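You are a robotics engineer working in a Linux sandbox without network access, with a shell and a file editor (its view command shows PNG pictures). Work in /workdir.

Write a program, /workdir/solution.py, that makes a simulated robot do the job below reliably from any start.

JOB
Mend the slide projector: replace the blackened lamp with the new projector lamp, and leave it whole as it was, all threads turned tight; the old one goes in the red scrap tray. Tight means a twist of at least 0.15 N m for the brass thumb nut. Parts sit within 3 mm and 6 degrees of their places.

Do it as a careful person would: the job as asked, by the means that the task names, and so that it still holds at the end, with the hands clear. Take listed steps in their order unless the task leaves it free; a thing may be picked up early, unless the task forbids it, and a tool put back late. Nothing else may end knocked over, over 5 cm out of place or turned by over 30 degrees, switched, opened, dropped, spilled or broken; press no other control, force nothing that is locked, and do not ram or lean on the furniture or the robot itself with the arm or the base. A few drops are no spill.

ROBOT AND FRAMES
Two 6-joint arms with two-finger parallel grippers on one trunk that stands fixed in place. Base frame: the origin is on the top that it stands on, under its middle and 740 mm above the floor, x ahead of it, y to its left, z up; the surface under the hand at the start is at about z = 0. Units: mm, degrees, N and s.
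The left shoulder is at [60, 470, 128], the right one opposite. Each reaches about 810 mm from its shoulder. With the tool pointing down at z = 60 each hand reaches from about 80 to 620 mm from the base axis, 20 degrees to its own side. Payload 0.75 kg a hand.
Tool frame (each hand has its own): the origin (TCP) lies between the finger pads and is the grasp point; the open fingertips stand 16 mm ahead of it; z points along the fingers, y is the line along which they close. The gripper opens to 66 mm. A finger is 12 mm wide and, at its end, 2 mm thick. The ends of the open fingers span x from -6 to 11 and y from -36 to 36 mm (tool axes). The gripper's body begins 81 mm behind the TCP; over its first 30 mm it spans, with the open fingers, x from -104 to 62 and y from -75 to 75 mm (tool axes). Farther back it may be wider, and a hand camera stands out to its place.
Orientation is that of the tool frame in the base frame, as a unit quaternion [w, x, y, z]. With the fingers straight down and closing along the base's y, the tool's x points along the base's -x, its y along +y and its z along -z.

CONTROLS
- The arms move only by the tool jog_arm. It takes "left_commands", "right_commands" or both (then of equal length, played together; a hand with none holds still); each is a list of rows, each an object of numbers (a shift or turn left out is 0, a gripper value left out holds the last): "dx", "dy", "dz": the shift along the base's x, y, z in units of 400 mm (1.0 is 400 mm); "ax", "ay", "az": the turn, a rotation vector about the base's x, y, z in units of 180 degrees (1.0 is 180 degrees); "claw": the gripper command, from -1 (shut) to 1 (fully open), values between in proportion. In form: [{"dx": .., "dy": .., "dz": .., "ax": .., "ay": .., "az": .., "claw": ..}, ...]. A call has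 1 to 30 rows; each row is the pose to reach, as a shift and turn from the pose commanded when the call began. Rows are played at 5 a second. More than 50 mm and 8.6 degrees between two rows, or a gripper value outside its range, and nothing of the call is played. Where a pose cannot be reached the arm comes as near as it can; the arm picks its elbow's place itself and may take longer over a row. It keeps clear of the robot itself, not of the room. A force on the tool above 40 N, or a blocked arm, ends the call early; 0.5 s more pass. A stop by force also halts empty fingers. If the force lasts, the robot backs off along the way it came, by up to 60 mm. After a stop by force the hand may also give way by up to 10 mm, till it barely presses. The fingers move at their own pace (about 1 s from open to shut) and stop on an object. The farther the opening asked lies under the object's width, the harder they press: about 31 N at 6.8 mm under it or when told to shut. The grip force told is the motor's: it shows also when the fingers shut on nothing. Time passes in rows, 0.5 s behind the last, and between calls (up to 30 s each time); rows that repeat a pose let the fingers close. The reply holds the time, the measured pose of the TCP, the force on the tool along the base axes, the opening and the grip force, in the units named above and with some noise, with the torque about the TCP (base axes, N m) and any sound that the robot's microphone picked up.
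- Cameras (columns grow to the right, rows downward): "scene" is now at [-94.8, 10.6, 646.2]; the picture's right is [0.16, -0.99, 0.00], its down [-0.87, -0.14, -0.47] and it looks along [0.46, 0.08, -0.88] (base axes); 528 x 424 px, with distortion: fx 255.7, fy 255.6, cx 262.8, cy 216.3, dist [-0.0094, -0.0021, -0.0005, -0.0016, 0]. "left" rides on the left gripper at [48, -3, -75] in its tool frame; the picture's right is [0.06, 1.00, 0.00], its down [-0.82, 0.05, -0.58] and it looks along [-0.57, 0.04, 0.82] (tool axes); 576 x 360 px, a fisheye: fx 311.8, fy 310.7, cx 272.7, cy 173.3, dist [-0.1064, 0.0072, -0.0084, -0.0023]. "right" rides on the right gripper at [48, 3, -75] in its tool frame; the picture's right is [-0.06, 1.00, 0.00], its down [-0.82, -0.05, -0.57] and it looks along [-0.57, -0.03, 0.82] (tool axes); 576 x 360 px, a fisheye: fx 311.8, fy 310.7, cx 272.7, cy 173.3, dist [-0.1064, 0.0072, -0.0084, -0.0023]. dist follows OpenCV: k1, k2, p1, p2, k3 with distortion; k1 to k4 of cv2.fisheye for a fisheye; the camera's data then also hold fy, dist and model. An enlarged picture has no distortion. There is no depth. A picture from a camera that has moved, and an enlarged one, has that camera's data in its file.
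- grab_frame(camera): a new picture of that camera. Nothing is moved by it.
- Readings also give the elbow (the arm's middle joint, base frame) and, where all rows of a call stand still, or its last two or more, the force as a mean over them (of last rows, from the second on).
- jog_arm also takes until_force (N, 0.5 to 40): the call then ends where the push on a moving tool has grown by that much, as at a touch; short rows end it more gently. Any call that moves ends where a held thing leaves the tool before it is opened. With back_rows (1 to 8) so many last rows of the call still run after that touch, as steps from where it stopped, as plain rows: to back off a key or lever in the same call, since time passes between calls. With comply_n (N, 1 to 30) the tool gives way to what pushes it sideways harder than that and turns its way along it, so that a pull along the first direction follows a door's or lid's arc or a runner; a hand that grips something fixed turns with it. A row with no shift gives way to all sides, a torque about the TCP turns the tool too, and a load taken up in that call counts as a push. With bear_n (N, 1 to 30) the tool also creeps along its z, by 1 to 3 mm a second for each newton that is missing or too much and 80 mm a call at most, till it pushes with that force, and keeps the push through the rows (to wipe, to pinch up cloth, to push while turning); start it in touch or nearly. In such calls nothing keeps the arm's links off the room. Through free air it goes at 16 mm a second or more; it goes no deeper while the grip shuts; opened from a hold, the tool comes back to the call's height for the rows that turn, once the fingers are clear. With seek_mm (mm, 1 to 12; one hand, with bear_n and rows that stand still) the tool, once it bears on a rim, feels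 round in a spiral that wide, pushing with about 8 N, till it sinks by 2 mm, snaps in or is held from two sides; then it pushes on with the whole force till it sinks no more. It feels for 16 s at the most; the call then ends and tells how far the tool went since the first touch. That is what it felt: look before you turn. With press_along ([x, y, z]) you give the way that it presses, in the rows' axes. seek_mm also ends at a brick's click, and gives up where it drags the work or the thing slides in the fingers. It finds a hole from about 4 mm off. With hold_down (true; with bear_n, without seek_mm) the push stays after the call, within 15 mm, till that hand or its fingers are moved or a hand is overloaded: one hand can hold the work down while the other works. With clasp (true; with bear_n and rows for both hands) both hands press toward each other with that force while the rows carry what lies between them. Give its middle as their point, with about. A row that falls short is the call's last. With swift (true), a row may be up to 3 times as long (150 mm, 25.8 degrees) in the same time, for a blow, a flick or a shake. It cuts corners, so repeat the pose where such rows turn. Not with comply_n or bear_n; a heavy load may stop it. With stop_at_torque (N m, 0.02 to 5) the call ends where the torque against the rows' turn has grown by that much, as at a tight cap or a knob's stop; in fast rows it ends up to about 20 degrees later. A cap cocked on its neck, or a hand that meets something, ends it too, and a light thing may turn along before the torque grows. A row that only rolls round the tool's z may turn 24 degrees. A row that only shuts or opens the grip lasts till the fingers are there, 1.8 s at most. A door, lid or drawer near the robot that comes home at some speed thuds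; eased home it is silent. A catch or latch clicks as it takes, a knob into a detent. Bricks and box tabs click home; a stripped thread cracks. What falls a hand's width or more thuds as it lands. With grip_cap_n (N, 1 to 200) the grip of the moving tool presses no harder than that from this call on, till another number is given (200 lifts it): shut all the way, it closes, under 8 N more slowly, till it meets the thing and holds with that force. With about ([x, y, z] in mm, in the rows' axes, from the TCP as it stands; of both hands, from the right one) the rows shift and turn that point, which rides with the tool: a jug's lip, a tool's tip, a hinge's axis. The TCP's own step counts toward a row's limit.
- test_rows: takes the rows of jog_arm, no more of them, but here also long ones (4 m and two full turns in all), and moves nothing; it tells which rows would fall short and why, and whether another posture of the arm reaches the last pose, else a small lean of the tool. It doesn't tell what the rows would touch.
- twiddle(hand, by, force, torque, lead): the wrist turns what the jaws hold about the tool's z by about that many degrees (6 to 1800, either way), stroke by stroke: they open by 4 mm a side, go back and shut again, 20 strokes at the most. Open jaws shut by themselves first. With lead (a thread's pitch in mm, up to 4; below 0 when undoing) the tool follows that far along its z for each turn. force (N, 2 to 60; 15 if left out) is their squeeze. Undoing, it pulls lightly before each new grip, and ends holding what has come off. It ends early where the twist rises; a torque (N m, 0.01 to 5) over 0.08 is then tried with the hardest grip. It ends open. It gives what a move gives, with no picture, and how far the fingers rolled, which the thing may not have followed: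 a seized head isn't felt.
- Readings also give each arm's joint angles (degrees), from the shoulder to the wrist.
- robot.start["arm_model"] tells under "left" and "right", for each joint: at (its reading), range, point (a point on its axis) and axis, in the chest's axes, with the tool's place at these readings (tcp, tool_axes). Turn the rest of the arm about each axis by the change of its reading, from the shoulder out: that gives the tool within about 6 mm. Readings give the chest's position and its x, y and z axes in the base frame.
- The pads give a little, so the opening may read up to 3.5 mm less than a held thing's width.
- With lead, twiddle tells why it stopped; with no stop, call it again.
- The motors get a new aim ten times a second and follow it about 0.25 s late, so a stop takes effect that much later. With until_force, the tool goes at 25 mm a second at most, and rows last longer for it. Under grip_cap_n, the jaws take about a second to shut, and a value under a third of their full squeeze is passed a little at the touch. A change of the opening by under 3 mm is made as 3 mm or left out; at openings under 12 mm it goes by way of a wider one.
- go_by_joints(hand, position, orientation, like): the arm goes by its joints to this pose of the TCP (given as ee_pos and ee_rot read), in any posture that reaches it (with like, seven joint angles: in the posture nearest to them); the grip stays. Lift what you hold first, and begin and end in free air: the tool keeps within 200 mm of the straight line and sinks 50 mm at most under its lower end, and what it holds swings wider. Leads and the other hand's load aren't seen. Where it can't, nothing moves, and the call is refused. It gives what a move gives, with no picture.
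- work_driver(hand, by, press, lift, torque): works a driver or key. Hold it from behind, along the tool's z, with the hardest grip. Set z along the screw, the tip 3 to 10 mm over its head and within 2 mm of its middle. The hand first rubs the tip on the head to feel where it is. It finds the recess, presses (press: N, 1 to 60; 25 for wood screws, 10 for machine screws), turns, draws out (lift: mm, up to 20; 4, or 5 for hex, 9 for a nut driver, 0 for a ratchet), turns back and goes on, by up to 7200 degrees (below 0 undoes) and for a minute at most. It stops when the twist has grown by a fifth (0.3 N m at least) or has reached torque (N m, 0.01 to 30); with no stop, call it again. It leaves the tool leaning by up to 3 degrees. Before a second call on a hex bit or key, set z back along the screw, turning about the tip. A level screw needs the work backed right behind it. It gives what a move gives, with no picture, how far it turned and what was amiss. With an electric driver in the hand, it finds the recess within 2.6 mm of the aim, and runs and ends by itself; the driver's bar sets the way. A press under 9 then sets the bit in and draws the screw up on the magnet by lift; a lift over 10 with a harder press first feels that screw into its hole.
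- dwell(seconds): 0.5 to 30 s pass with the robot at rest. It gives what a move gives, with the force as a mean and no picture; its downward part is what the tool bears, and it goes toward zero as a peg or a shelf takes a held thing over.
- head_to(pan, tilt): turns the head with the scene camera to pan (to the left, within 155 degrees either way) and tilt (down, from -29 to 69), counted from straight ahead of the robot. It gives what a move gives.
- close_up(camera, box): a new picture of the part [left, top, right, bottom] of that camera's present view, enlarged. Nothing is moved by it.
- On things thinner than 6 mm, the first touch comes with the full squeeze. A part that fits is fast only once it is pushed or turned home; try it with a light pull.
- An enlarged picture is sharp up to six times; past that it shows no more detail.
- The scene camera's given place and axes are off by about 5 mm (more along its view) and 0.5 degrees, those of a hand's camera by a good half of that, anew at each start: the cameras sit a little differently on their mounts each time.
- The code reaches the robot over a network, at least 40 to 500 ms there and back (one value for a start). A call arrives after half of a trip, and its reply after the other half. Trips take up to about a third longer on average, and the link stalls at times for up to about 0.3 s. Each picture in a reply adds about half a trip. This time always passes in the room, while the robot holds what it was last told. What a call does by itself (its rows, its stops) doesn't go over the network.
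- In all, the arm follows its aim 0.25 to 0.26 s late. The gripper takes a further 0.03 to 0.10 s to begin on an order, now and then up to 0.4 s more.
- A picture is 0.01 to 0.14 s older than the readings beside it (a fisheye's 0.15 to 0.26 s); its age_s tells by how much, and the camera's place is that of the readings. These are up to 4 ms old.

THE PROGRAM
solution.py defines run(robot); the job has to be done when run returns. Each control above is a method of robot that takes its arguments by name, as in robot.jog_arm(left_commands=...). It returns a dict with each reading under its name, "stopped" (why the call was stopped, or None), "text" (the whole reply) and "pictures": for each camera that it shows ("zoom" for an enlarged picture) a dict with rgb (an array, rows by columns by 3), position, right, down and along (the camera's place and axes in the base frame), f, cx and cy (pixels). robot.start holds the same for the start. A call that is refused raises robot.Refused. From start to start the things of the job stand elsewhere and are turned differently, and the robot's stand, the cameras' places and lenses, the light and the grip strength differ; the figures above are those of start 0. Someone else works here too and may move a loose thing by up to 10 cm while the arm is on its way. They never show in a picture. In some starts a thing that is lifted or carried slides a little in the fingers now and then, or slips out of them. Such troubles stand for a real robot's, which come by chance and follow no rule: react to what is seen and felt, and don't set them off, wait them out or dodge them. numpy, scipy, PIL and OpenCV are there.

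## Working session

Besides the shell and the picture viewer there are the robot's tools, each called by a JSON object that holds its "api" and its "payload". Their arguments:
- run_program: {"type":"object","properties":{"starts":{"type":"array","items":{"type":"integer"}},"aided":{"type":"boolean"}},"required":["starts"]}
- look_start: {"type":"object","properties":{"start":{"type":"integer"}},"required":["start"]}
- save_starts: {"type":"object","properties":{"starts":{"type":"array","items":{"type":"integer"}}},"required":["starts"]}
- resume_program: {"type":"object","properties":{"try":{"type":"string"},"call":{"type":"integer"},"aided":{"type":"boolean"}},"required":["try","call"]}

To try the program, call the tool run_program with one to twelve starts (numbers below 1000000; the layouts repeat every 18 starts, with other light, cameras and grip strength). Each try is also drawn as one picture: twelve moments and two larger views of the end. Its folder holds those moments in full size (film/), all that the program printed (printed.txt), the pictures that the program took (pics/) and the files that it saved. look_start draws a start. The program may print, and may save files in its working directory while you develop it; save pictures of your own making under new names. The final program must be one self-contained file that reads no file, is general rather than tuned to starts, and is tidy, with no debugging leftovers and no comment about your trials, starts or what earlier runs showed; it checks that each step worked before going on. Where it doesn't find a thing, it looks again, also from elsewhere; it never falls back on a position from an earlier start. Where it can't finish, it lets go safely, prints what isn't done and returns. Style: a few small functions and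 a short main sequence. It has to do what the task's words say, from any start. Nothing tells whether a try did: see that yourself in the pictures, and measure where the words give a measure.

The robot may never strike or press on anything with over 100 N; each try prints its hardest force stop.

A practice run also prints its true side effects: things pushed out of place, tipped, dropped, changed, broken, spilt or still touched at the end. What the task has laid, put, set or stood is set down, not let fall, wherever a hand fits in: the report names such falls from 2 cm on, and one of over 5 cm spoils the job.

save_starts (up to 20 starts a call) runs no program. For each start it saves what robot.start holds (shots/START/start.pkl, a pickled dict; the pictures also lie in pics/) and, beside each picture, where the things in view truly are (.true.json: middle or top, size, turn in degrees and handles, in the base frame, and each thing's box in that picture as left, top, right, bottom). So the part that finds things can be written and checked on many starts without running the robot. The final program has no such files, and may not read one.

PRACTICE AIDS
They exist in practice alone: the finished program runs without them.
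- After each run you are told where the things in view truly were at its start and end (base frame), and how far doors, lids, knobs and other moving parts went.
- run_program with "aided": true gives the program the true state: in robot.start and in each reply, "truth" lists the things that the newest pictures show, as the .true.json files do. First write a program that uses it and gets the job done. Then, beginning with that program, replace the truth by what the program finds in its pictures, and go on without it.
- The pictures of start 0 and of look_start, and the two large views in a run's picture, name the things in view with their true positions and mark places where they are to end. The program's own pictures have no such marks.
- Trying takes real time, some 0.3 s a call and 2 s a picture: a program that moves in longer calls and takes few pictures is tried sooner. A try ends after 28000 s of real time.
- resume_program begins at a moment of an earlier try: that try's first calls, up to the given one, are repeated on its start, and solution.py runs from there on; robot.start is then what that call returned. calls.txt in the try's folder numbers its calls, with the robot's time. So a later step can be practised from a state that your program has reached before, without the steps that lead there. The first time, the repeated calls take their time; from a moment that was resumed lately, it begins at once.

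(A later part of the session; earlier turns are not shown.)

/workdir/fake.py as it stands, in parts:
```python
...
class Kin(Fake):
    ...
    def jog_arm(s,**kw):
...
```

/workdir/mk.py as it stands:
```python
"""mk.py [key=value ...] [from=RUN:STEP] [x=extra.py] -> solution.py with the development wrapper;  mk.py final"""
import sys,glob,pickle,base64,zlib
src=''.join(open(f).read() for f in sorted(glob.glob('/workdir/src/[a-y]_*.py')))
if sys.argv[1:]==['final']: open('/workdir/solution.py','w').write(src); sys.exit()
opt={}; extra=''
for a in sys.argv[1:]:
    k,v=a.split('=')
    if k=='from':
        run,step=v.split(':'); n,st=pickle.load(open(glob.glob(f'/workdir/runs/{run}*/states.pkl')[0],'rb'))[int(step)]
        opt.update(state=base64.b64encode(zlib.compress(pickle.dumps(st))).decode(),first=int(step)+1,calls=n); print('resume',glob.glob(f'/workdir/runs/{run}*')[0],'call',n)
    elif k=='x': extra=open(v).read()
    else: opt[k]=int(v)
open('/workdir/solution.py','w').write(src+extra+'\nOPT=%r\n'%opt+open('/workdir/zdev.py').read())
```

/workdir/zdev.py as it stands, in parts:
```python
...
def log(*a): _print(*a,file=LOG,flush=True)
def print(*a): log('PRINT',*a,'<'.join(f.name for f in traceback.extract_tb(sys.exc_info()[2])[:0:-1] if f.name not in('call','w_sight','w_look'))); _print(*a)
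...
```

```bash
cd /workdir && for d in runs/046*; do echo $d $(grep "TIGHTEN\|STEP 12" $d/log.txt | sed 's/=====.*/|/;s/TIGHTEN//' | tr '\n' ' ') MIS $(grep MISFIT $d/log.txt | sed 's/.*\[\([^]]*\)\] \[.*/\1;/' | awk '{print $1"/"$2}' | tr '\n' ' '); done; grep -B6 -A12 "PRINT Trouble" runs/046_start400020/log.txt | cut -c1-170
```

```text
runs/046_start400014 0.324 | 0.346 MIS 0.6/0.3; 0.4/0.4; 0.6/0.5; 0.9/0.2; 0.7/0.5; 0.6/0.6;
runs/046_start400015 0.272 | 0.279 MIS 0.7/0.4; 0.6/0.4; 0.4/0.4; 0.3/0.2; 0.3/0.2; 0.6/0.4;
runs/046_start400016 0.19 0.23 0.317 | 0.28 MIS 0.8/0.4; 1.5/1.6; 0.7/0.5; 0.8/0.5; 0.8/0.2; 0.9/0.1;
runs/046_start400020 0.268 | 0.27 MIS 0.8/0.4; 1.3/0.4; 0.4/0.4; 0.4/0.4; 0.3/0.4; 0.5/0.5;
runs/046_start400021 0.264 | 0.327 MIS 0.7/0.4; 0.8/1.4; 0.5/0.2; 0.6/0.1; 0.5/1. 0.7/0.4;
runs/046_start400022 0.236 0.295 | 0.206 0.27 MIS 0.6/0.4; 0.8/0.2; 0.7/0.4; 1.3/0.3; 1.3/0.5; 1.3/0.5;
runs/046_start400023 0.303 | 0.3 MIS 0.7/0.4; 1.4/0.4; 0.6/0.4; 0.4/0.3; 0.4/0.5; 0.2/0.6;
runs/046_start400025 0.287 | 0.278 MIS 0.7/0.4; 1.5/0.4; 0.8/0.2; 0.2/0.2; 0.2/0.8; 0.3/0.5;
runs/046_start400026 0.253 0.3 | 0.205 0.311 MIS 0.7/0.3; 0.7/1.5; 0.8/0.6; 0.6/0.3; 0.1/0.4; 0.3/0.7;
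runs/046_start400027 0.286 | 0.311 MIS 0.7/0.4; 1.2/0.4; 0.6/0.7; 0.4/0.4; 0.2/0.2; 0.3/0.7;
runs/046_start400028 0.275 | 0.279 MIS 0.9/0.5; 1.6/0.4; 0.4/0.3; 0.2/0.3; 0.1/0.3; 0.3/0.4;
runs/046_start400030 0.294 | 0.2 0.247 0.24 MIS 0.6/0.4; 0.5/0.1; 0.6/0.5; 0.7/0.3; 0.1/0.9; 0.9/0.3;
===== STEP 2 take_off ['thumb nut'] t 128.1 cpu 6
129.8 l jaws<onto_nut<unscrew B[300.3 155.9  71.2] ln[ 1.1 -0.6] j6 160 lag[ 2.4 -7.8 14.6 -0.4] F[0.0, -0.2, -3.2] Mz0.05 w32.8/0.1  
131.0 l swing<swing<reach B[286.7 174.7 160.4] ln[ 1.6 -1.4] j6 160 lag F[0.3, 0.3, -3.0] Mz0.06 w32.8/0.0  
135.9 l swing<swing<reach P[-38.7 -19.6 324.1] ln[0.1 0. ] j6 -159 lag F[-4.4, 10.0, -7.3] Mz0.03 w32.8/0.0  
136.9 l swing<swing<reach P[  0.5  36.6 221.2] ln[-0.1 -0. ] j6 -160 lag F[0.5, -0.7, 2.9] Mz-0.02 w32.8/0.0  
  FIT20 l sight<onto_nut<unscrew 0.79 n538 0.1s cam [ 0.   7.2 -5.5 -0.2 -0.3  0.2] | thumb nut 0.49 [-1.7  1.7  0.9  3.   1.2 -0.1] | hood 0.98 [ 0.   0.1 -0.1  0.  -0. 
PRINT Trouble: the thumb nut is not where it should be lose<sight<onto_nut<unscrew<take_off
138.1 l jaws<back_off<recover P[  0.5  36.6 219.1] ln[-0.2 -0.4] j6 -160 lag[1.3 0.7 6.3 0.1] F[-2.3, 3.5, -1.1] Mz0.06 w42.8/0.2  
140.9 l swing<swing<rest B[286.3 471.9 344.6] ln[ 5.9 -0.4] j6 -0 lag F[3.8, 0.1, 3.5] Mz-0.1 w42.8/0.1  
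  FIT21 h sight<find_again<recover 0.87 n461 0.1s cam [ 0.8  0.1 -0.4  0.  -0.  -0.2] | thumb nut 0.98 [-0.2  0.   0.5  0.2 -0.  -0.1] | hood 1.00 [-0.1  0.1  0.  -0.  -0
142.1 l jaws<onto_nut<unscrew B[285.9 472.1 344.9] ln[ 6.1 -0.4] j6 -0 lag[-1.6  1.3  2.7  0.7] F[2.7, 0.0, 3.5] Mz-0.08 w33.1/0.0  
144.9 l swing<swing<reach P[  1.   36.7 221.3] ln[-0.2 -0.1] j6 -160 lag F[-5.3, 10.1, -4.6] Mz0.03 w33.1/0.0  
  FIT22 l sight<onto_nut<unscrew 0.89 n540 0.1s cam [-0.3  0.1 -0.6 -0.2 -0.1 -0.3] | thumb nut 0.99 [ 0.4 -0.2  0.3 -0.7 -0.4  0. ] | hood 0.99 [ 0.  -0.1 -0.   0.  -0. 
145.8 l go<settle<onto_nut P[ -1.1  39.  212.1] ln[-0.1 -0.4] j6 -160 lag[ 0.4  3.6 19.  -0. ] F[6.3, -12.5, 5.4] Mz0.05 w33.1/0.1  
146.6 l go<settle<onto_nut P[ -1.7  38.3 213.4] ln[0.1 0.1] j6 -160 lag[-3.4  0.8 18.9  0.2] F[5.2, -9.9, 4.2] Mz-0.08 w33.1/0.1  
147.4 l go<settle<onto_nut P[ -0.3  38.4 214.5] ln[-0.   0.3] j6 -160 lag[-1.5 -2.1  9.3  0.3] F[-4.6, 10.3, -3.1] Mz-0.06 w33.1/0.0  
148.2 l go<feel<onto_nut P[ -0.3  37.2 205.5] ln[-0.2 -0.3] j6 -159 lag[-2.9  0.3 19.4 -0.2] F[6.4, -12.2, 2.7] Mz-0.01 w33.1/0.1  
149.1 l go<feel<onto_nut P[  0.4  37.5 198.6] ln[ 0.1 -0.1] j6 -159 lag[-2.5  0.9 18.3 -0.9] F[5.4, -11.2, 3.4] Mz0.02 w33.1/0.0  
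149.9 l go<feel<onto_nut P[  0.8  38.2 191. ] ln[ 0.  -0.1] j6 -160 lag[-1.8  1.9 18.9 -0.4] F[4.9, -10.8, 2.1] Mz0.05 w33.1/0.0  
```

```bash
cd /workdir && grep -B8 -A8 "PRINT Trouble" runs/046_start400030/log.txt | cut -c1-170; sed -n '/STEP 12/,/STEP 13/p' runs/046_start400030/log.txt | tail -42 | cut -c1-150
```

```text
604.6 r go<feel<grip P[-23.7  49.9 366.4] ln[-28.1  40.5] j6 131 lag[ 2.6 -0.2 13.8 -0.4] F[-1.8, -6.1, -4.8] Mz-0.04 w44.2/0.1  
605.5 r go<feel<grip P[-27.4  55.9 362.1] ln[-27.8  40.6] j6 131 lag[ 2.   0.7 13.6  0. ] F[-1.8, -6.1, -4.1] Mz-0.03 w44.2/0.0  
606.4 r go<feel<grip P[-27.4  56.4 362. ] ln[-27.8  40.6] j6 131 lag[ 1.1  0.6 12.9  0. ] F[-1.1, -7.2, -3.0] Mz0.0 w44.2/0.2  
607.3 r go<settle<grip P[-28.6  56.3 361.8] ln[-28.1  40.5] j6 132 lag[ 1.7 -1.4  3.9 -0.3] F[-0.7, 1.7, 1.9] Mz-0.05 w44.2/0.1  
608.2 r go<settle<grip P[-26.6  54.8 361.4] ln[-27.9  40.4] j6 131 lag[ 0.1 -5.2 14.9 -0.3] F[1.7, 8.1, 3.5] Mz0.05 w44.2/0.1  
609.5 r jaws<grasp<grip P[-28.2  53.6 362.8] ln[-28.2  40.5] j6 131 lag[ 2.  -5.6 13.5 -0.3] F[2.5, 10.2, 4.7] Mz-0.01 w30.8/28.4  
610.4 r jaws<grasp<grip P[-28.2  53.5 362.8] ln[-28.2  40.5] j6 130 lag[ 2.1 -5.6 13.5 -0.2] F[1.8, 9.8, 4.8] Mz-0.01 w30.8/27.8  
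612.0 l jaws<hand_over<fetch B[189.9  76.  355. ] ln[ -2.  -10.4] j6 -34 lag[-2.5  3.9 10.5 -0.2] F[-1.9, 3.9, -4.4] Mz-0.01 w44.5/0.1  
PRINT Trouble: the left arm does not reach go<hand_over<fetch<put_on
613.5 l jaws<back_off<recover B[189.9  76.6 355. ] ln[ -2.  -10.1] j6 -34 lag[-2.5  3.2 10.5 -0.1] F[-1.1, 2.8, -3.9] Mz-0.01 w54.5/0.0  
614.9 l go<back_off<recover B[190.3  83.3 386.4] ln[ -2.2 -10. ] j6 -33 lag[1.4 1.3 7.6 0.3] F[-2.5, 7.2, -7.1] Mz-0.03 w54.5/0.0  
616.6 r go<back_off<recover P[-27.4  54.  386.4] ln[-28.   40.6] j6 131 lag[ 1.1 -0.1 13.9 -0.1] F[-1.8, -6.6, -5.5] Mz-0.04 w30.8/28.2  
618.8 l swing<swing<rest B[284.5 474.5 343.2] ln[6.1 1.6] j6 0 lag F[2.6, -0.6, 3.5] Mz-0.04 w54.5/0.0  
REFUSED go_by_joints it found no way there; nothing moved swing<swing<lower_in
   from [-78.  -0.  79.   3.  43. 131.] to [ 78.  25.   0.  45.  -1. 110.  58.]
621.3 r swing<swing<swing P[-26.7  45.9 304.2] ln[-15.3  22.8] j6 36 lag F[1.5, 8.6, 5.1] Mz0.04 w30.8/28.2  
623.4 r swing<swing<swing P[ -1.4   3.4 261.6] ln[ 0.8 -1. ] j6 -58 lag F[2.1, 12.2, 4.5] Mz0.03 w30.8/27.8  
1122.5 r twist<tighten<tighten P[  1.5 -34.6 194.4] ln[-0.6  1.1] j6 111 lag[-4.2  1.6 16.8 -1.5] F[3.5, 6.5, -0.4] Mz0.26 w22.2/27.8  
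1123.6 r jaws<tighten<tighten P[  0.4 -35.4 194.7] ln[-0.7  0.9] j6 111 lag[-2.8  1.3 16.5 -1. ] F[1.2, 3.1, -0.3] Mz0.09 w33.2/0.1  
TIGHTEN 0.2
1125.1 r roll<screw_on<put_on P[  1.6 -36.9 194.7] ln[-0.5  0.5] j6 159 lag[-2.5  3.2 16.5  0.1] F[0.4, -1.2, -1.2] Mz-0.04 w33.2/0.0  
1126.0 r go<settle<screw_on P[  1.  -37.2 191.8] ln[-0.1  0.1] j6 161 lag[-1.8  4.   8.8 -0.4] F[-0.7, -5.3, -1.9] Mz-0.09 w33.2/0.0  
1126.9 r go<settle<screw_on P[  1.  -37.6 190.6] ln[ 0.1 -0.2] j6 160 lag[-2.   4.4  9.5 -0.8] F[-0.8, -6.4, -1.4] Mz0.06 w33.2/0.0  
1127.8 r go<settle<screw_on P[  0.7 -37.7 190.6] ln[ 0.1 -0.2] j6 160 lag[-2.4  2.8 19.8 -0.7] F[0.1, -0.6, -3.9] Mz0.09 w33.2/0.1  
1129.3 r twist<tighten<tighten P[ -0.7 -36.9 193.3] ln[-0.4  0.6] j6 155 lag[-2.1  1.3 17.1 -0.8] F[1.1, 3.3, -0.9] Mz0.05 w33.2/0.0  
1130.8 r twist<tighten<tighten P[ -0.2 -37.6 193.7] ln[-0.3  0.3] j6 151 lag[-1.9  2.1 16.7 -1.3] F[-0.3, 0.9, -1.9] Mz0.06 w33.2/0.1  
1132.3 r twist<tighten<tighten P[ -0.5 -37.2 194. ] ln[-0.5  0.4] j6 145 lag[-2.   1.6 16.4 -1.1] F[0.3, 2.9, -0.3] Mz0.04 w33.2/0.1  
1133.4 r jaws<tighten<tighten P[ -0.9 -37.4 193.7] ln[-0.5  0.3] j6 145 lag[-1.6  1.4 16.7 -1.1] F[1.1, 2.8, 0.2] Mz0.05 w22.5/27.9  
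1134.3 r jaws<tighten<tighten P[ -0.9 -37.4 193.7] ln[-0.5  0.3] j6 145 lag[-1.6  1.5 16.7 -1.1] F[0.3, 3.7, 0.5] Mz-0.01 w22.5/27.7  
1135.8 r twist<tighten<tighten P[ -0.8 -37.9 193.8] ln[-0.5  0.3] j6 141 lag[-1.3  1.8 16.6 -1.6] F[0.0, -0.6, -0.7] Mz0.32 w22.8/28.3  
1137.3 r twist<tighten<tighten P[ -0.7 -37.1 193.8] ln[-0.5  0.3] j6 136 lag[-1.9  1.4 16.6 -1.6] F[0.4, 1.5, -0.8] Mz0.27 w22.5/28.2  
1138.8 r twist<tighten<tighten P[ -0.6 -37.5 193.8] ln[-0.5  0.3] j6 131 lag[-1.7  1.7 16.6 -1.5] F[1.2, 4.3, -0.1] Mz0.23 w22.5/28.0  
1140.3 r twist<tighten<tighten P[ -0.3 -37.1 194. ] ln[-0.6  0.5] j6 126 lag[-2.2  1.7 16.4 -1.8] F[1.8, 5.4, -0.4] Mz0.33 w22.5/28.0  
1141.8 r twist<tighten<tighten P[  0.  -36.7 194. ] ln[-0.6  0.5] j6 121 lag[-2.7  1.7 16.4 -1.8] F[1.5, 5.1, -0.8] Mz0.32 w22.8/28.0  
1143.3 r twist<tighten<tighten P[  0.7 -35.9 194. ] ln[-0.6  0.7] j6 116 lag[-3.8  1.7 16.4 -1.5] F[2.4, 6.5, 0.4] Mz0.22 w22.5/28.1  
1144.8 r twist<tighten<tighten P[  1.2 -35.2 194.1] ln[-0.4  0.9] j6 111 lag[-4.6  1.6 16.3 -1.2] F[2.4, 6.4, -0.8] Mz0.3 w22.2/27.8  
1146.7 r jaws<tighten<tighten P[  0.8 -35.4 194. ] ln[-0.5  0.9] j6 111 lag[-4.2  1.4 16.4 -1.1] F[0.4, 3.4, 1.2] Mz0.0 w33.2/0.0  
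TIGHTEN 0.247
1148.2 r roll<screw_on<put_on P[  0.3 -38.5 194.1] ln[-0.3  0.3] j6 159 lag[-1.6  3.1 16.3 -0.1] F[0.1, -2.2, -2.3] Mz-0.04 w33.2/0.0  
1149.1 r go<settle<screw_on P[ -0.6 -38.2 191.7] ln[-0.2  0.1] j6 160 lag[-0.9  4.1  8.9 -0.2] F[-0.9, -3.9, -0.6] Mz-0.1 w33.2/0.1  
1150.6 r twist<tighten<tighten P[ -0.9 -38.2 190.3] ln[ 0.  -0.1] j6 156 lag[-0.7  3.9 10.3 -1.3] F[-0.7, -4.8, -0.9] Mz0.08 w33.2/0.0  
1152.1 r twist<tighten<tighten P[ -1.2 -38.2 190.3] ln[-0.1 -0.1] j6 151 lag[-0.5  3.6 10.3 -1. ] F[-0.3, -3.4, -0.6] Mz0.06 w33.2/0.1  
1153.6 r twist<tighten<tighten P[ -1.7 -37.9 190.3] ln[-0.2 -0.1] j6 147 lag[-0.4  3.  10.3 -1.5] F[-0.2, -0.6, 0.1] Mz0.06 w33.2/0.1  
1154.7 r jaws<tighten<tighten P[ -1.2 -37.7 190.3] ln[-0.1  0.1] j6 146 lag[-0.9  3.3 10.3 -1. ] F[0.7, 0.6, 2.8] Mz0.13 w22.8/27.8  
1155.6 r jaws<tighten<tighten P[ -1.2 -37.7 190.3] ln[-0.1  0.1] j6 146 lag[-0.9  3.3 10.3 -1. ] F[0.8, 1.3, 0.8] Mz0.13 w22.8/27.7  
1157.1 r twist<tighten<tighten P[ -1.1 -37.5 190.2] ln[-0.1  0. ] j6 142 lag[-1.1  3.2 10.4 -1.6] F[-0.7, -2.6, 0.5] Mz0.3 w22.5/27.8  
1158.6 r twist<tighten<tighten P[ -1.  -37.5 190.2] ln[-0.   0.1] j6 137 lag[-1.2  3.3 10.4 -1.4] F[-0.5, -5.7, 0.0] Mz0.24 w22.5/28.0  
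1160.1 r twist<tighten<tighten P[ -0.8 -37.6 190.3] ln[ 0.1 -0.1] j6 132 lag[-1.2  3.5 10.3 -1.5] F[0.5, -4.1, 1.0] Mz0.3 w22.8/28.1  
1161.6 r twist<tighten<tighten P[ -0.8 -37.7 190.3] ln[ 0.1 -0. ] j6 127 lag[-1.1  3.6 10.3 -1.6] F[1.0, -3.3, 0.4] Mz0.3 w22.5/27.9  
1163.1 r twist<tighten<tighten P[ -0.4 -37.  190.3] ln[-0.  0.] j6 122 lag[-1.9  3.4 10.3 -1.6] F[1.0, -3.9, 0.3] Mz0.33 w22.5/27.8  
1164.6 r twist<tighten<tighten P[  0.4 -36.1 190.4] ln[0.  0.2] j6 117 lag[-3.1  3.4 10.2 -1.3] F[1.3, 0.6, 2.9] Mz0.21 w22.5/28.1  
1166.1 r twist<tighten<tighten P[  1.1 -35.4 190.3] ln[0.1 0.3] j6 112 lag[-4.1  3.5 10.3 -1.1] F[1.9, 0.5, 2.9] Mz0.27 w22.2/27.9  
1167.2 r jaws<tighten<tighten P[ -0.9 -35.9 190.4] ln[-0.2  0.5] j6 111 lag[-2.4  2.3 10.2 -0.8] F[0.1, 2.8, 1.0] Mz0.0 w33.2/0.0  
TIGHTEN 0.24
1168.5 r go<screw_on<put_on P[ -1.2 -36.8 219.3] ln[-0.2  0.2] j6 111 lag[-1.6  3.  16.8 -0.7] F[-0.2, -3.4, -4.1] Mz-0.04 w33.2/0.0  
  FIT108 r sight<misfit<misfit 0.93 n580 0.1s cam [-0.8 -1.8 -1.2 -0.2 -0.2  0.4] | thumb nut 0.97 [ 0.2  0.3  0.7 -0.3 -0.  -0.1] | thumb nut 0.95 [-
MISFIT thumb nut [0.9 0.3] [-0.03  0.36  0.85 -0.19 -0.22 -0.13] err [-3.3 -2.6 -0.3] tilt [0, 0]
CHECKPOINT 12 calls 795 True
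===== STEP 13 draw_back [] t 1168.5 cpu 40
```

```bash
cd /workdir && ls runs/046_start400030/; cat > tw.sh <<'EOF'
#!/bin/bash
# tw.sh RUN_start : the end of each nut's tightening
for s in 11 12; do echo "-- $1 step $s"; sed -n "/STEP $s/,/STEP $((s+1))/p" runs/$1*/log.txt | grep "roll<spin_nut\|tighten\|TIGHTEN" | python3 -c "
import sys,re
out=[]
for l in sys.stdin:
    if l.startswith('TIGHTEN'): out.append('=> '+l.split()[1]+'\n'); continue
    j=re.search(r'j6 (-?\d+)',l)[1]; m=re.search(r'Mz(-?[\d.]+)',l)[1]; z=re.search(r'([\d.]+)\] ln',l)[1]
    out.append(('spin %s:%s z%s%s\n'%(j,m,z,' STOP' if 'stop' in l else '')) if 'spin' in l else '|' if 'jaws' in l else '%s:%s'%(j,m))
k=[i for i,o in enumerate(out) if o.startswith('spin')]
print(len(k),'strokes;',' '.join(out[k[-3]:]))"; done
EOF
chmod +x tw.sh; ./tw.sh 046_start400030; ./tw.sh 046_start400022; ./tw.sh 046_start400016
```

```text
calls.txt
film
film.png
ims.pkl
log.txt
pics
printed.txt
q.pkl
raw.pkl
solution.py
start.pkl
states.pkl
-- 046_start400030 step 11
-- 046_start400030 step 12
-- 046_start400022 step 11
-- 046_start400022 step 12
-- 046_start400016 step 11
-- 046_start400016 step 12
7 strokes; spin -159:0.07 z193.8
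 spin -160:0.12 z192.6
 spin -103:-0.15 z192.5 STOP
 156:0.05 151:0.06 146:0.13 | | 141:0.28 136:0.32 131:0.4 126:0.36 | => 0.28
Traceback (most recent call last):
  File "<string>", line 6, in <module>
    j=re.search(r'j6 (-?\d+)',l)[1]; m=re.search(r'Mz(-?[\d.]+)',l)[1]; z=re.search(r'([\d.]+)\] ln',l)[1]
                                                                          ~~~~~~~~~~~~~~~~~~~~~~~~~~~~~^^^
TypeError: 'NoneType' object is not subscriptable
Traceback (most recent call last):
  File "<string>", line 6, in <module>
    j=re.search(r'j6 (-?\d+)',l)[1]; m=re.search(r'Mz(-?[\d.]+)',l)[1]; z=re.search(r'([\d.]+)\] ln',l)[1]
                                                                          ~~~~~~~~~~~~~~~~~~~~~~~~~~~~~^^^
TypeError: 'NoneType' object is not subscriptable
Traceback (most recent call last):
  File "<string>", line 6, in <module>
    j=re.search(r'j6 (-?\d+)',l)[1]; m=re.search(r'Mz(-?[\d.]+)',l)[1]; z=re.search(r'([\d.]+)\] ln',l)[1]
                                                                          ~~~~~~~~~~~~~~~~~~~~~~~~~~~~~^^^
TypeError: 'NoneType' object is not subscriptable
Traceback (most recent call last):
  File "<string>", line 6, in <module>
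    j=re.search(r'j6 (-?\d+)',l)[1]; m=re.search(r'Mz(-?[\d.]+)',l)[1]; z=re.search(r'([\d.]+)\] ln',l)[1]
                                                                          ~~~~~~~~~~~~~~~~~~~~~~~~~~~~~^^^
TypeError: 'NoneType' object is not subscriptable
Traceback (most recent call last):
  File "<string>", line 6, in <module>
    j=re.search(r'j6 (-?\d+)',l)[1]; m=re.search(r'Mz(-?[\d.]+)',l)[1]; z=re.search(r'([\d.]+)\] ln',l)[1]
                                                                          ~~~~~~~~~~~~~~~~~~~~~~~~~~~~~^^^
TypeError: 'NoneType' object is not subscriptable
```

```bash
cd /workdir && sed -i 's/grep "roll<spin_nut\\|tighten\\|TIGHTEN"/grep "roll<spin_nut\\|tighten\\|TIGHTEN" | grep -v REFUSED | grep "j6\\|TIGHTEN"/' tw.sh && sed -i "s/z=re.search(r'(\[\\\\d.\]+)\\\\\] ln',l)\[1\]/z=re.search(r'([\\\\d.]+) *\\\\] ln',l)[1]/" tw.sh && ./tw.sh 046_start400030; ./tw.sh 046_start400022; ./tw.sh 046_start400016
```

```text
-- 046_start400030 step 11
7 strokes; spin -159:0.1 z192.9
 spin -160:0.06 z192.9
 spin -136:-0.13 z191.2 STOP
 156:0.09 151:0.07 145:0.08 | | 141:0.27 136:0.25 131:0.31 126:0.33 121:0.39 116:0.27 111:0.26 106:0.25 101:0.35 96:0.41 91:0.29 86:0.25 81:0.31 76:0.42 71:0.39 | => 0.294

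-- 046_start400030 step 12
7 strokes; spin -159:0.06 z194.3
 spin -159:0.08 z191.8
 spin -130:-0.15 z194. STOP
 156:0.08 151:0.09 146:0.07 | | 141:0.25 136:0.25 131:0.27 126:0.29 121:0.2 116:0.22 111:0.26 | => 0.2
 155:0.05 151:0.06 145:0.04 | | 141:0.32 136:0.27 131:0.23 126:0.33 121:0.32 116:0.22 111:0.3 | => 0.247
 156:0.08 151:0.06 147:0.06 | | 142:0.3 137:0.24 132:0.3 127:0.3 122:0.33 117:0.21 112:0.27 | => 0.24

-- 046_start400022 step 11
7 strokes; spin -159:0.08 z193.
 spin -160:0.08 z193.2
 spin -106:-0.13 z192.2 STOP
 155:0.06 151:0.07 145:0.06 | | 140:0.21 136:0.27 131:0.31 126:0.31 120:0.28 116:0.24 111:0.27 106:0.27 101:0.31 96:0.2 91:0.22 | => 0.236
 155:0.09 150:0.07 145:0.09 | | 141:0.32 136:0.27 131:0.27 126:0.37 121:0.36 116:0.31 111:0.24 106:0.33 101:0.4 96:0.37 91:0.3 86:0.22 81:0.39 76:0.39 71:0.34 | => 0.295

-- 046_start400022 step 12
8 strokes; spin -159:0.11 z192.8
 spin -160:0.21 z190.6
 spin 154:-0.08 z190.9 STOP
 155:0.06 150:0.07 145:0.1 | | 140:0.17 135:0.16 130:0.16 126:0.23 121:0.24 116:0.22 111:0.23 106:0.28 101:0.35 | => 0.206
 156:0.09 151:0.09 146:0.06 | | 142:0.39 136:0.25 132:0.3 126:0.27 121:0.36 117:0.37 112:0.32 106:0.22 | => 0.27

-- 046_start400016 step 11
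7 strokes; spin -159:0.09 z193.2
 spin -159:0.09 z192.9
 spin -114:-0.17 z191.5 STOP
 156:0.04 151:0.08 146:0.04 | | 141:0.11 136:0.17 131:0.17 126:0.19 121:0.28 116:0.26 | => 0.19
 155:0.07 150:0.07 145:0.08 | | 140:0.25 136:0.27 131:0.32 125:0.32 120:0.22 115:0.26 | => 0.23
 157:0.1 151:0.07 146:0.07 | | 142:0.31 137:0.25 132:0.34 127:0.38 122:0.33 117:0.3 112:0.23 107:0.29 102:0.39 97:0.3 92:0.21 87:0.25 82:0.36 77:0.46 72:0.38 | => 0.317

-- 046_start400016 step 12
7 strokes; spin -159:0.07 z193.8
 spin -160:0.12 z192.6
 spin -103:-0.15 z192.5 STOP
 156:0.05 151:0.06 146:0.13 | | 141:0.28 136:0.32 131:0.4 126:0.36 | => 0.28
```

```bash
cd /workdir && sed -n '/STEP 12/,/STEP 13/p' runs/046_start400030/log.txt | grep -v "FIT\|->" | cut -c1-140 | sed -n '18,62p'; grep -n " 1100\.\| 110[0-9]\.\| 111[0-9]\." runs/046_start400030/calls.txt | head -20
```

```text
1009.4 r go<lower_in<screw_on P[  1.  -38.  207.2] ln[0.5 0.5] j6 160 lag[-2.3  0.6  4.  -0. ] F[0.2, 0.5, 2.2] Mz0.0 w22.8/18.6  
1010.7 r go<settle<lower_in P[  0.3 -38.2 204.9] ln[0.8 0.3] j6 160 lag[-1.7  0.1  4.   0.4] F[0.6, 1.7, 2.1] Mz-0.08 w22.8/18.3  
1011.6 r go<settle<lower_in P[  1.7 -38.6 206. ] ln[0.3 0.8] j6 160 lag[ 2.1 -1.8 13.6 -0.7] F[1.0, 8.8, 1.7] Mz0.02 w22.8/18.1  
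1013.3 r go<feel<work_in P[  2.7 -37.7 203.3] ln[0.3 0.8] j6 160 lag[1.7 0.6 3.5 0.2] F[-0.7, 0.9, 1.5] Mz-0.05 w22.8/18.8  
1014.4 r go<feel<work_in P[  2.8 -37.7 202.4] ln[0.3 0.8] j6 160 lag[-3.2  1.5  1.4  0.2] F[1.0, 2.4, 10.0] Mz0.07 w22.8/18.1  
1015.5 r go<feel<work_in P[  2.7 -37.8 202.5] ln[0.2 1.3] j6 160 lag[-3.1  1.5 -1.7  0.7] F[1.0, 1.6, 12.1] Mz-0.04 w22.8/17.9  
1017.4 r go<work_in<lower_in P[  2.9 -37.6 202.5] ln[-0.   1.1] j6 160 lag[ 2.7 -1.4  0.3 -0.1] F[0.1, 4.4, 10.5] Mz-0.06 w22.8/18.6  
1020.3 r go<work_in<lower_in P[ -1.  -37.9 199.8] ln[0.5 0.8] j6 159 lag[-2.2  3.6  8.7  0.2] F[-0.2, -5.5, -4.1] Mz0.08 w22.8/18.2  
1022.5 r go<feel<screw_on P[ -0.6 -37.6 198.7] ln[0.2 0.8] j6 160 lag[ 2.7 -3.6 13.1  0.2] F[0.9, 9.6, -0.2] Mz-0.05 w22.8/18.0  
1023.6 r go<feel<screw_on P[ -0.6 -37.6 197.3] ln[0.2 0.8] j6 160 lag[ 3.5 -3.7 13.  -0.1] F[0.7, 9.5, 2.7] Mz-0.06 w22.8/18.3  
1024.7 r go<feel<screw_on P[ -0.9 -37.8 196.5] ln[0.  0.8] j6 160 lag[ 3.9 -3.7 12.3 -0.2] F[-0.4, 10.8, 3.1] Mz-0.06 w22.8/18.6  
1025.8 r go<feel<screw_on P[ -0.9 -37.8 196.6] ln[-0.2  1. ] j6 160 lag[ 3.9 -3.7 10.8 -0.9] F[-0.2, 9.6, 3.1] Mz0.08 w22.8/18.4  
1029.7 r roll<spin_nut<screw_on P[ -0.9 -37.8 195.9] ln[-0.2  1.2] j6 -160 lag[ 3.9 -3.6 10.7 -0.7] F[-0.6, 8.0, -1.7] Mz0.1 w23.0/11.9  
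1034.4 r roll<screw_on<put_on P[  2.5 -37.7 195.1] ln[0.3 0.9] j6 159 lag[ 1.6 -1.1 11.4  0.7] F[-0.4, 3.8, 1.0] Mz-0.03 w33.0/0.2  
1035.3 r go<settle<screw_on P[  0.5 -37.6 197.4] ln[0.3 0.2] j6 160 lag[1.9 2.8 8.2 0.1] F[-2.4, -7.2, -3.1] Mz-0.04 w33.0/0.0  
1041.0 r roll<spin_nut<screw_on P[ -0.9 -37.6 196.4] ln[ 0.1 -0.6] j6 -159 lag[ 2.8  1.8  8.4 -0.9] F[-1.1, -1.3, 2.1] Mz0.1 w23.0/9.7  
1044.9 r roll<screw_on<put_on P[ -0.9 -35.  196.2] ln[-0.1  0.1] j6 159 lag[0.9 0.1 8.6 0.4] F[0.3, -1.1, 0.3] Mz-0.06 w33.0/0.1  
1045.8 r go<settle<screw_on P[ -0.3 -36.8 195.8] ln[-0.1 -0.1] j6 161 lag[-3.7 -1.9 12.9  0.6] F[1.9, 8.1, 2.0] Mz-0.08 w33.0/0.0  
1046.7 r go<settle<screw_on P[ -0.7 -38.4 195.9] ln[-0.2  0.3] j6 160 lag[-2.1 -1.6 12.7 -0. ] F[1.0, 8.9, 1.2] Mz0.04 w33.0/0.0  
1051.0 r roll<spin_nut<screw_on P[  0.1 -38.5 195.4] ln[-0.   0.4] j6 -159 lag[-2.6 -1.  12.3 -0.6] F[1.8, 6.4, 0.4] Mz0.07 w23.0/10.8  
1055.8 r roll<screw_on<put_on P[ -0.6 -39.9 195.4] ln[-0.2  0.1] j6 158 lag[-1.1 -0.6 12.3  1. ] F[-0.9, 3.2, -0.5] Mz-0.07 w33.0/0.0  
1056.7 r go<settle<screw_on P[  1.6 -37.3 195. ] ln[-0.  -0.1] j6 161 lag[ 1.6  3.2  8.  -0. ] F[-1.5, -6.4, -3.0] Mz-0.07 w33.0/0.1  
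1057.6 r go<settle<screw_on P[ -0.  -37.1 194.5] ln[-0.  -0.1] j6 160 lag[-2.7  3.5  8.3 -0.2] F[0.2, -7.2, -2.6] Mz0.08 w33.0/0.1  
1062.1 r roll<spin_nut<screw_on P[ -1.5 -37.7 193.6] ln[0.1 0.1] j6 -160 lag[-1.3  2.8  8.2 -0.4] F[-0.6, -6.4, -0.1] Mz0.06 w23.0/10.2  
1067.0 r roll<screw_on<put_on P[ -2.9 -37.3 193.2] ln[0. 0.] j6 159 lag[-0.7  1.4  8.7  0.4] F[-0.8, -5.1, -1.5] Mz-0.05 w33.0/0.0  
1067.9 r go<settle<screw_on P[ -1.8 -37.7 193.8] ln[0.1 0.2] j6 160 lag[ 2.4 -3.4 13.   0.2] F[1.0, 7.4, 1.6] Mz-0.11 w33.0/0.0  
1068.8 r go<settle<screw_on P[ -0.3 -37.4 194.5] ln[0.  0.1] j6 160 lag[ 1.  -3.1 12.2 -0.1] F[1.3, 8.6, 1.4] Mz-0.06 w33.0/0.1  
1075.2 r roll<spin_nut<screw_on P[  0.5 -40.  194.3] ln[-0.4 -0.1] j6 -159 lag[ 2.4 -0.8 11.5 -0.5] F[-0.7, 1.3, 0.1] Mz0.06 w23.2/10.1  
1079.1 r roll<screw_on<put_on P[  1.4 -38.5 193.9] ln[-0.3 -0. ] j6 159 lag[ 0.7 -1.1 11.9  0.5] F[0.4, 7.3, 2.0] Mz-0.05 w33.2/0.1  
1080.0 r go<settle<screw_on P[  0.  -40.1 193. ] ln[-0.  -0.1] j6 160 lag[-0.5  4.4  8.3  0.7] F[-0.9, -6.9, -2.3] Mz-0.09 w33.2/0.2  
1080.9 r go<settle<screw_on P[  0.7 -38.  192.5] ln[0.1 0. ] j6 161 lag[ 3.1  3.4  8.7 -0.2] F[-0.5, -6.7, -2.5] Mz0.0 w33.2/0.1  
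1087.6 r roll<spin_nut<screw_on P[ -1.4 -38.4 191.8] ln[-0.  -0.4] j6 -159 lag[ 4.9  2.1  8.5 -0.8] F[-2.4, -4.9, 0.3] Mz0.08 w23.0/10.0  
1091.6 r roll<screw_on<put_on P[  1.1 -34.8 191.6] ln[0.1 0.1] j6 159 lag[0.5 1.6 8.7 0.5] F[-1.1, -4.2, -3.0] Mz-0.07 w33.0/0.1  
1092.5 r go<settle<screw_on P[ -0.3 -39.6 190.8] ln[ 0.1 -0.2] j6 160 lag[-2.2 -0.7 13.7  0.4] F[1.5, 7.2, 2.5] Mz-0.06 w33.0/0.0  
1093.4 r go<settle<screw_on P[ -0.1 -38.  193.8] ln[-0.2  0.4] j6 160 lag[ 3.5  2.  17.6 -0.2] F[0.2, -1.5, -2.4] Mz0.07 w33.0/0.2  
1100.0 r roll<spin_nut<screw_on P[ -1.6 -38.8 194. ] ln[-0.4  0.2] j6 -130 lag[ 0.4  1.1 11.2 -0.2] F[0.0, 1.3, 0.8] Mz-0.15 w23.2/10.8 stop
1103.8 r roll<screw_on<put_on P[ -0.5 -40.8 190.7] ln[-0.6 -0.7] j6 160 lag[ 1.2  3.2 14.5 -0.3] F[-1.7, -4.6, -3.7] Mz-0.01 w33.0/0.1  
1104.7 r go<settle<screw_on P[ -1.1 -39.2 189.2] ln[-0.3 -0.7] j6 161 lag[ 0.6  4.2 10.7 -0.7] F[-1.7, -8.0, -2.4] Mz0.02 w33.0/0.1  
1105.6 r go<settle<screw_on P[ -0.1 -37.5 192.1] ln[-0.3  0.1] j6 161 lag[-0.9  2.3 19.1 -1. ] F[0.2, 3.3, -1.4] Mz0.05 w33.0/0.1  
1107.1 r twist<tighten<tighten P[ -0.4 -36.5 193.7] ln[-0.4  0.5] j6 156 lag[-1.5  1.4 17.5 -1.1] F[1.0, 5.9, 0.8] Mz0.08 w33.0/0.2  
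1108.5 r twist<tighten<tighten P[ -0.1 -37.9 194. ] ln[-0.5  0.2] j6 151 lag[-0.7  2.6 17.2 -1.2] F[0.2, 0.1, -3.0] Mz0.09 w33.0/0.2  
1110.0 r twist<tighten<tighten P[ -0.2 -37.5 194.3] ln[-0.5  0.3] j6 146 lag[-0.9  2.2 16.9 -1. ] F[0.7, 1.9, -0.9] Mz0.07 w33.0/0.1  
1111.1 r jaws<tighten<tighten P[ -0.9 -37.5 194.3] ln[-0.5  0.4] j6 146 lag[-0.4  1.7 16.9 -1. ] F[0.9, 0.3, -0.6] Mz0.04 w22.8/27.9  
1112.0 r jaws<tighten<tighten P[ -0.9 -37.5 194.3] ln[-0.5  0.4] j6 146 lag[-0.4  1.7 16.9 -1. ] F[0.6, -0.2, 1.2] Mz0.03 w22.8/27.5  
1113.5 r twist<tighten<tighten P[ -0.8 -37.7 194.3] ln[-0.4  0.4] j6 141 lag[-0.4  1.9 16.9 -1.6] F[0.6, 0.9, 0.6] Mz0.25 w22.5/28.0  
745:745 1100.0 s jog_arm
746:746 1103.8 s jog_arm
747:747 1104.7 s jog_arm
748:748 1105.6 s jog_arm
749:749 1107.1 s jog_arm
750:750 1108.5 s jog_arm
751:751 1110.0 s jog_arm
752:752 1111.1 s jog_arm
753:753 1112.0 s jog_arm
754:754 1113.5 s jog_arm
755:755 1115.0 s jog_arm
756:756 1116.5 s jog_arm
757:757 1118.0 s jog_arm
758:758 1119.5 s jog_arm
```

```bash
cd /workdir && cat > solution.py <<'EOF'
import numpy as np
from scipy.spatial.transform import Rotation
def run(robot):
    def truth():
        r = robot.grab_frame(camera='right')
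        return [(x['centre'], x['yaw'], x['tilt']) for x in r['truth'] if 'nut' in x['name']]
    def turn(by, claw=None, n=4, **k):
        row = dict(az=-by / 180)
        if claw is not None: row['claw'] = claw
        r = robot.jog_arm(right_commands=[row] * n, **k)
        return 'j6 %.0f Mz %.2f w %.1f' % (r['right_joint angles'][6], r['right_ft_torque'][2], r['right_gripper_width']), [l for l in r['text'].split('\n') if 'heard' in l]
    print(robot.grab_frame(camera='right')['truth'][:3])
    print('start', truth())
    for rnd in range(2):
        turn(0, -1, grip_cap_n=200); print('shut', turn(0, -1), truth())
        for i in range(6):
            turn(5); print(turn(5), truth())
        turn(0, 0.)
        for i in range(3): turn(-20)
    turn(0, -1); turn(0, -1)
    for i in range(6): print('undo', turn(-5), truth())
EOF
```

```text
(no output)
```

{"api": "resume_program", "payload": {"try": "046_start400030", "call": 748, "aided": true}}

```text
start 400030: the program ran to its end; ended at 1170 s after 66 calls; force stops 0; side effects: pj nut0 is still touched; picture: runs/047_start400030/film.png
truly, at the start (base frame, mm): slide projector middle [199.0, -66.0, 87.0], turned -49.0 degrees; lamp hood middle [155.0, -16.0, 107.0], turned -49.0 degrees; new projector lamp middle [103.0, -280.0, 24.0], turned -77.0 degrees; brass thumb nut middle [127.0, -41.0, 178.0], turned -49.0 degrees; brass thumb nut middle [184.0, 9.0, 178.0], turned -49.0 degrees; scrap top [51.0, 254.0, 4.0], turned -85.0 degrees; projector leaflet middle [389.0, 338.0, 133.0], turned -93.0 degrees; spare lamp parts board middle [111.0, -311.0, 11.0], turned -114.0 degrees; typewriter 1 key middle [385.0, 822.0, 78.0], slid to -0.0 (shut 0.0, open 10.0)
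truly, at the end (base frame, mm): slide projector middle [198.0, -67.0, 87.0], turned -48.0 degrees; lamp hood middle [154.0, -19.0, 106.0], turned -48.0 degrees; brass thumb nut middle [126.0, -43.0, 178.0], turned -6.0 degrees; brass thumb nut middle [182.0, 8.0, 178.0], turned -128.0 degrees; blackened lamp middle [61.0, 251.0, 20.0], turned 5.0 degrees; scrap top [51.0, 254.0, 4.0], turned -85.0 degrees; projector leaflet middle [389.0, 338.0, 133.0], turned -93.0 degrees; spare lamp parts board middle [111.0, -311.0, 11.0], turned -114.0 degrees; red scrap tray middle [51.0, 254.0, 15.0], turned -85.0 degrees
truly, parts that move: typewriter 1 key slides from 0 (shut) to 10 (open) mm: -0 at the start, -0 to -0 on the way, -0 at the end
 87.0], 'size': [250.0, 150.0, 174.0], 'yaw': -48.0, 'tilt': 0, 'foot_top_z': [0.0, 174.0]}, {'name': 'lamp hood', 'centre': [154.0, -19.0, 107.0], 'size': [94.0, 106.0, 145.0], 'yaw': -48.0, 'tilt': 0, 'foot_top_z': [34.0, 179.0]}, {'name': 'new projector lamp', 'centre': [154.0, -17.0, 79.0], 'size': [32.0, 32.0, 87.0], 'yaw': -67.0, 'tilt': 0, 'foot_top_z': [35.0, 122.0]}]
start [([126.0, -43.0, 178.0], 24.0, 0), ([183.0, 8.0, 178.0], -128.0, 0)]
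shut ('j6 -175 Mz 0.07 w 22.5', []) [([126.0, -43.0, 178.0], 24.0, 0), ([183.0, 8.0, 178.0], -128.0, 0)]
('j6 -165 Mz 0.15 w 22.5', []) [([126.0, -43.0, 178.0], 15.0, 0), ([183.0, 8.0, 178.0], -128.0, 0)]
('j6 -156 Mz 0.23 w 22.5', []) [([126.0, -43.0, 178.0], 5.0, 0), ([182.0, 8.0, 178.0], -128.0, 0)]
('j6 -145 Mz 0.26 w 22.5', []) [([126.0, -43.0, 178.0], -2.0, 0), ([182.0, 8.0, 178.0], -128.0, 0)]
('j6 -135 Mz 0.26 w 22.8', []) [([126.0, -43.0, 178.0], -2.0, 0), ([182.0, 8.0, 178.0], -128.0, 0)]
('j6 -125 Mz 0.38 w 22.5', []) [([126.0, -43.0, 178.0], -3.0, 0), ([183.0, 8.0, 178.0], -128.0, 0)]
('j6 -115 Mz 0.26 w 22.8', []) [([126.0, -43.0, 178.0], -4.0, 0), ([183.0, 8.0, 178.0], -128.0, 0)]
shut ('j6 -175 Mz -0.01 w 22.5', []) [([126.0, -43.0, 178.0], -4.0, 0), ([182.0, 8.0, 178.0], -128.0, 0)]
('j6 -166 Mz 0.32 w 22.8', []) [([126.0, -43.0, 178.0], -4.0, 0), ([182.0, 8.0, 178.0], -128.0, 0)]
('j6 -155 Mz 0.25 w 22.8', []) [([126.0, -43.0, 178.0], -5.0, 0), ([182.0, 8.0, 178.0], -128.0, 0)]
('j6 -146 Mz 0.29 w 22.5', []) [([126.0, -43.0, 178.0], -5.0, 0), ([183.0, 8.0, 178.0], -128.0, 0)]
('j6 -135 Mz 0.28 w 22.8', []) [([126.0, -43.0, 178.0], -6.0, 0), ([183.0, 8.0, 178.0], -128.0, 0)]
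('j6 -125 Mz 0.28 w 22.8', []) [([126.0, -43.0, 178.0], -6.0, 0), ([183.0, 8.0, 178.0], -128.0, 0)]
('j6 -115 Mz 0.29 w 22.8', []) [([126.0, -43.0, 178.0], -7.0, 0), ([183.0, 8.0, 178.0], -128.0, 0)]
undo ('j6 -175 Mz -0.19 w 22.5', []) [([126.0, -43.0, 178.0], -7.0, 0), ([183.0, 8.0, 178.0], -128.0, 0)]
undo ('j6 -175 Mz -0.16 w 22.5', []) [([126.0, -43.0, 178.0], -7.0, 0), ([183.0, 8.0, 178.0], -128.0, 0)]
undo ('j6 -175 Mz -0.18 w 22.5', []) [([126.0, -43.0, 178.0], -7.0, 0), ([183.0, 8.0, 178.0], -128.0, 0)]
undo ('j6 -175 Mz -0.06 w 22.5', []) [([126.0, -43.0, 178.0], -7.0, 0), ([183.0, 8.0, 178.0], -128.0, 0)]
undo ('j6 -175 Mz -0.17 w 22.5', []) [([126.0, -43.0, 178.0], -6.0, 0), ([182.0, 8.0, 178.0], -128.0, 0)]
undo ('j6 -175 Mz -0.10 w 22.5', []) [([126.0, -43.0, 178.0], -6.0, 0), ([182.0, 8.0, 178.0], -128.0, 0)]
```

```bash
cd /workdir && python3 mk.py final && python3 unused.py && awk 'length>120' solution.py | wc -l; grep -n -i "truth\|open(\|pickle\|debug\|trial \|start [0-9]\|layout\|TODO" solution.py; grep -n "#" solution.py | cut -c1-140; grep -n "print(" solution.py; cp solution.py final_048.py
```

```text
229 functions
0
21:# ---------------------------------------------------------------- poses (4 x 4, mm and degrees)
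99:# ---------------------------------------------------------------- pictures
165:# ---------------------------------------------------------------- shapes, and fitting them to pictures
295:EDGE = 0.022        # strength from which a change of tone counts as an edge
377:# ---------------------------------------------------------------- colours, and finding things by them
378:# Tints are log(red / green) and log(blue / green), counted from the table's in the same camera.
474:# ---------------------------------------------------------------- the arms' geometry
483:        self.sense = np.where([1, 0, 0, 1, 0, 1], -np.sign(m['axis'][0][2]), 1)     # the right arm counts mirrored
534:# ---------------------------------------------------------------- the things
535:# The projector's frame has its origin on the table under the lamp, with x toward the lens.
536:# Every other thing has its origin in the middle of its underside.
538:Hold = namedtuple('Hold', 'T width')        # the tool's pose in a thing's frame, and what the jaws then span
539:DOWN = np.diag([-1., 1, -1, 1])             # a tool that points down
540:TIPS = np.array([2.5, 0, 15.8])             # the middle between the fingertips
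724:# ---------------------------------------------------------------- the robot's own shape
752:# ---------------------------------------------------------------- what is believed, the head and the arms
856:    # Joint zeros, joint scales, sag, sag under a load, the arm's foot, the camera's mount.
868:    # -- where it is
931:    # -- moving
1037:    # -- holding
1054:    # -- its camera
1071:# ---------------------------------------------------------------- the bench: seeing
1073:CELL, CORNER = 10., np.array([-400., -800.])        # the map of the table
1074:TALL = 280.                                         # height taken for anything large that is not known
1075:SURE = 0.65                                         # share of its outline by which a thing counts as seen
1094:        self.main = self.arms[0]            # the arm that works at the projector
1095:        self.bare = self.to_wall = None     # maps of the table
1096:        self.reserved = []                  # room that is kept free when parts are set down
1259:    # -- room
1310:# ---------------------------------------------------------------- moving about
1418:# ---------------------------------------------------------------- getting to know the bench
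1498:# ---------------------------------------------------------------- taking and putting
1500:GAP = 14        # how much wider than a thing the jaws open
1501:CLEAR = 186     # the height at which a part is clear of the projector's posts
1841:# ---------------------------------------------------------------- fitting parts
1915:# ---------------------------------------------------------------- thumb nuts
1917:NUT_GAP = 33        # the jaws' opening over a nut; the hood's handle is near
1918:TIGHT = 0.15        # N m
2020:# ---------------------------------------------------------------- the job
2116:            print('Trouble:', trouble)
2136:            print('Not done:', ', '.join(what for what, _, _ in steps[i:]))
2138:    print('Done.')
```

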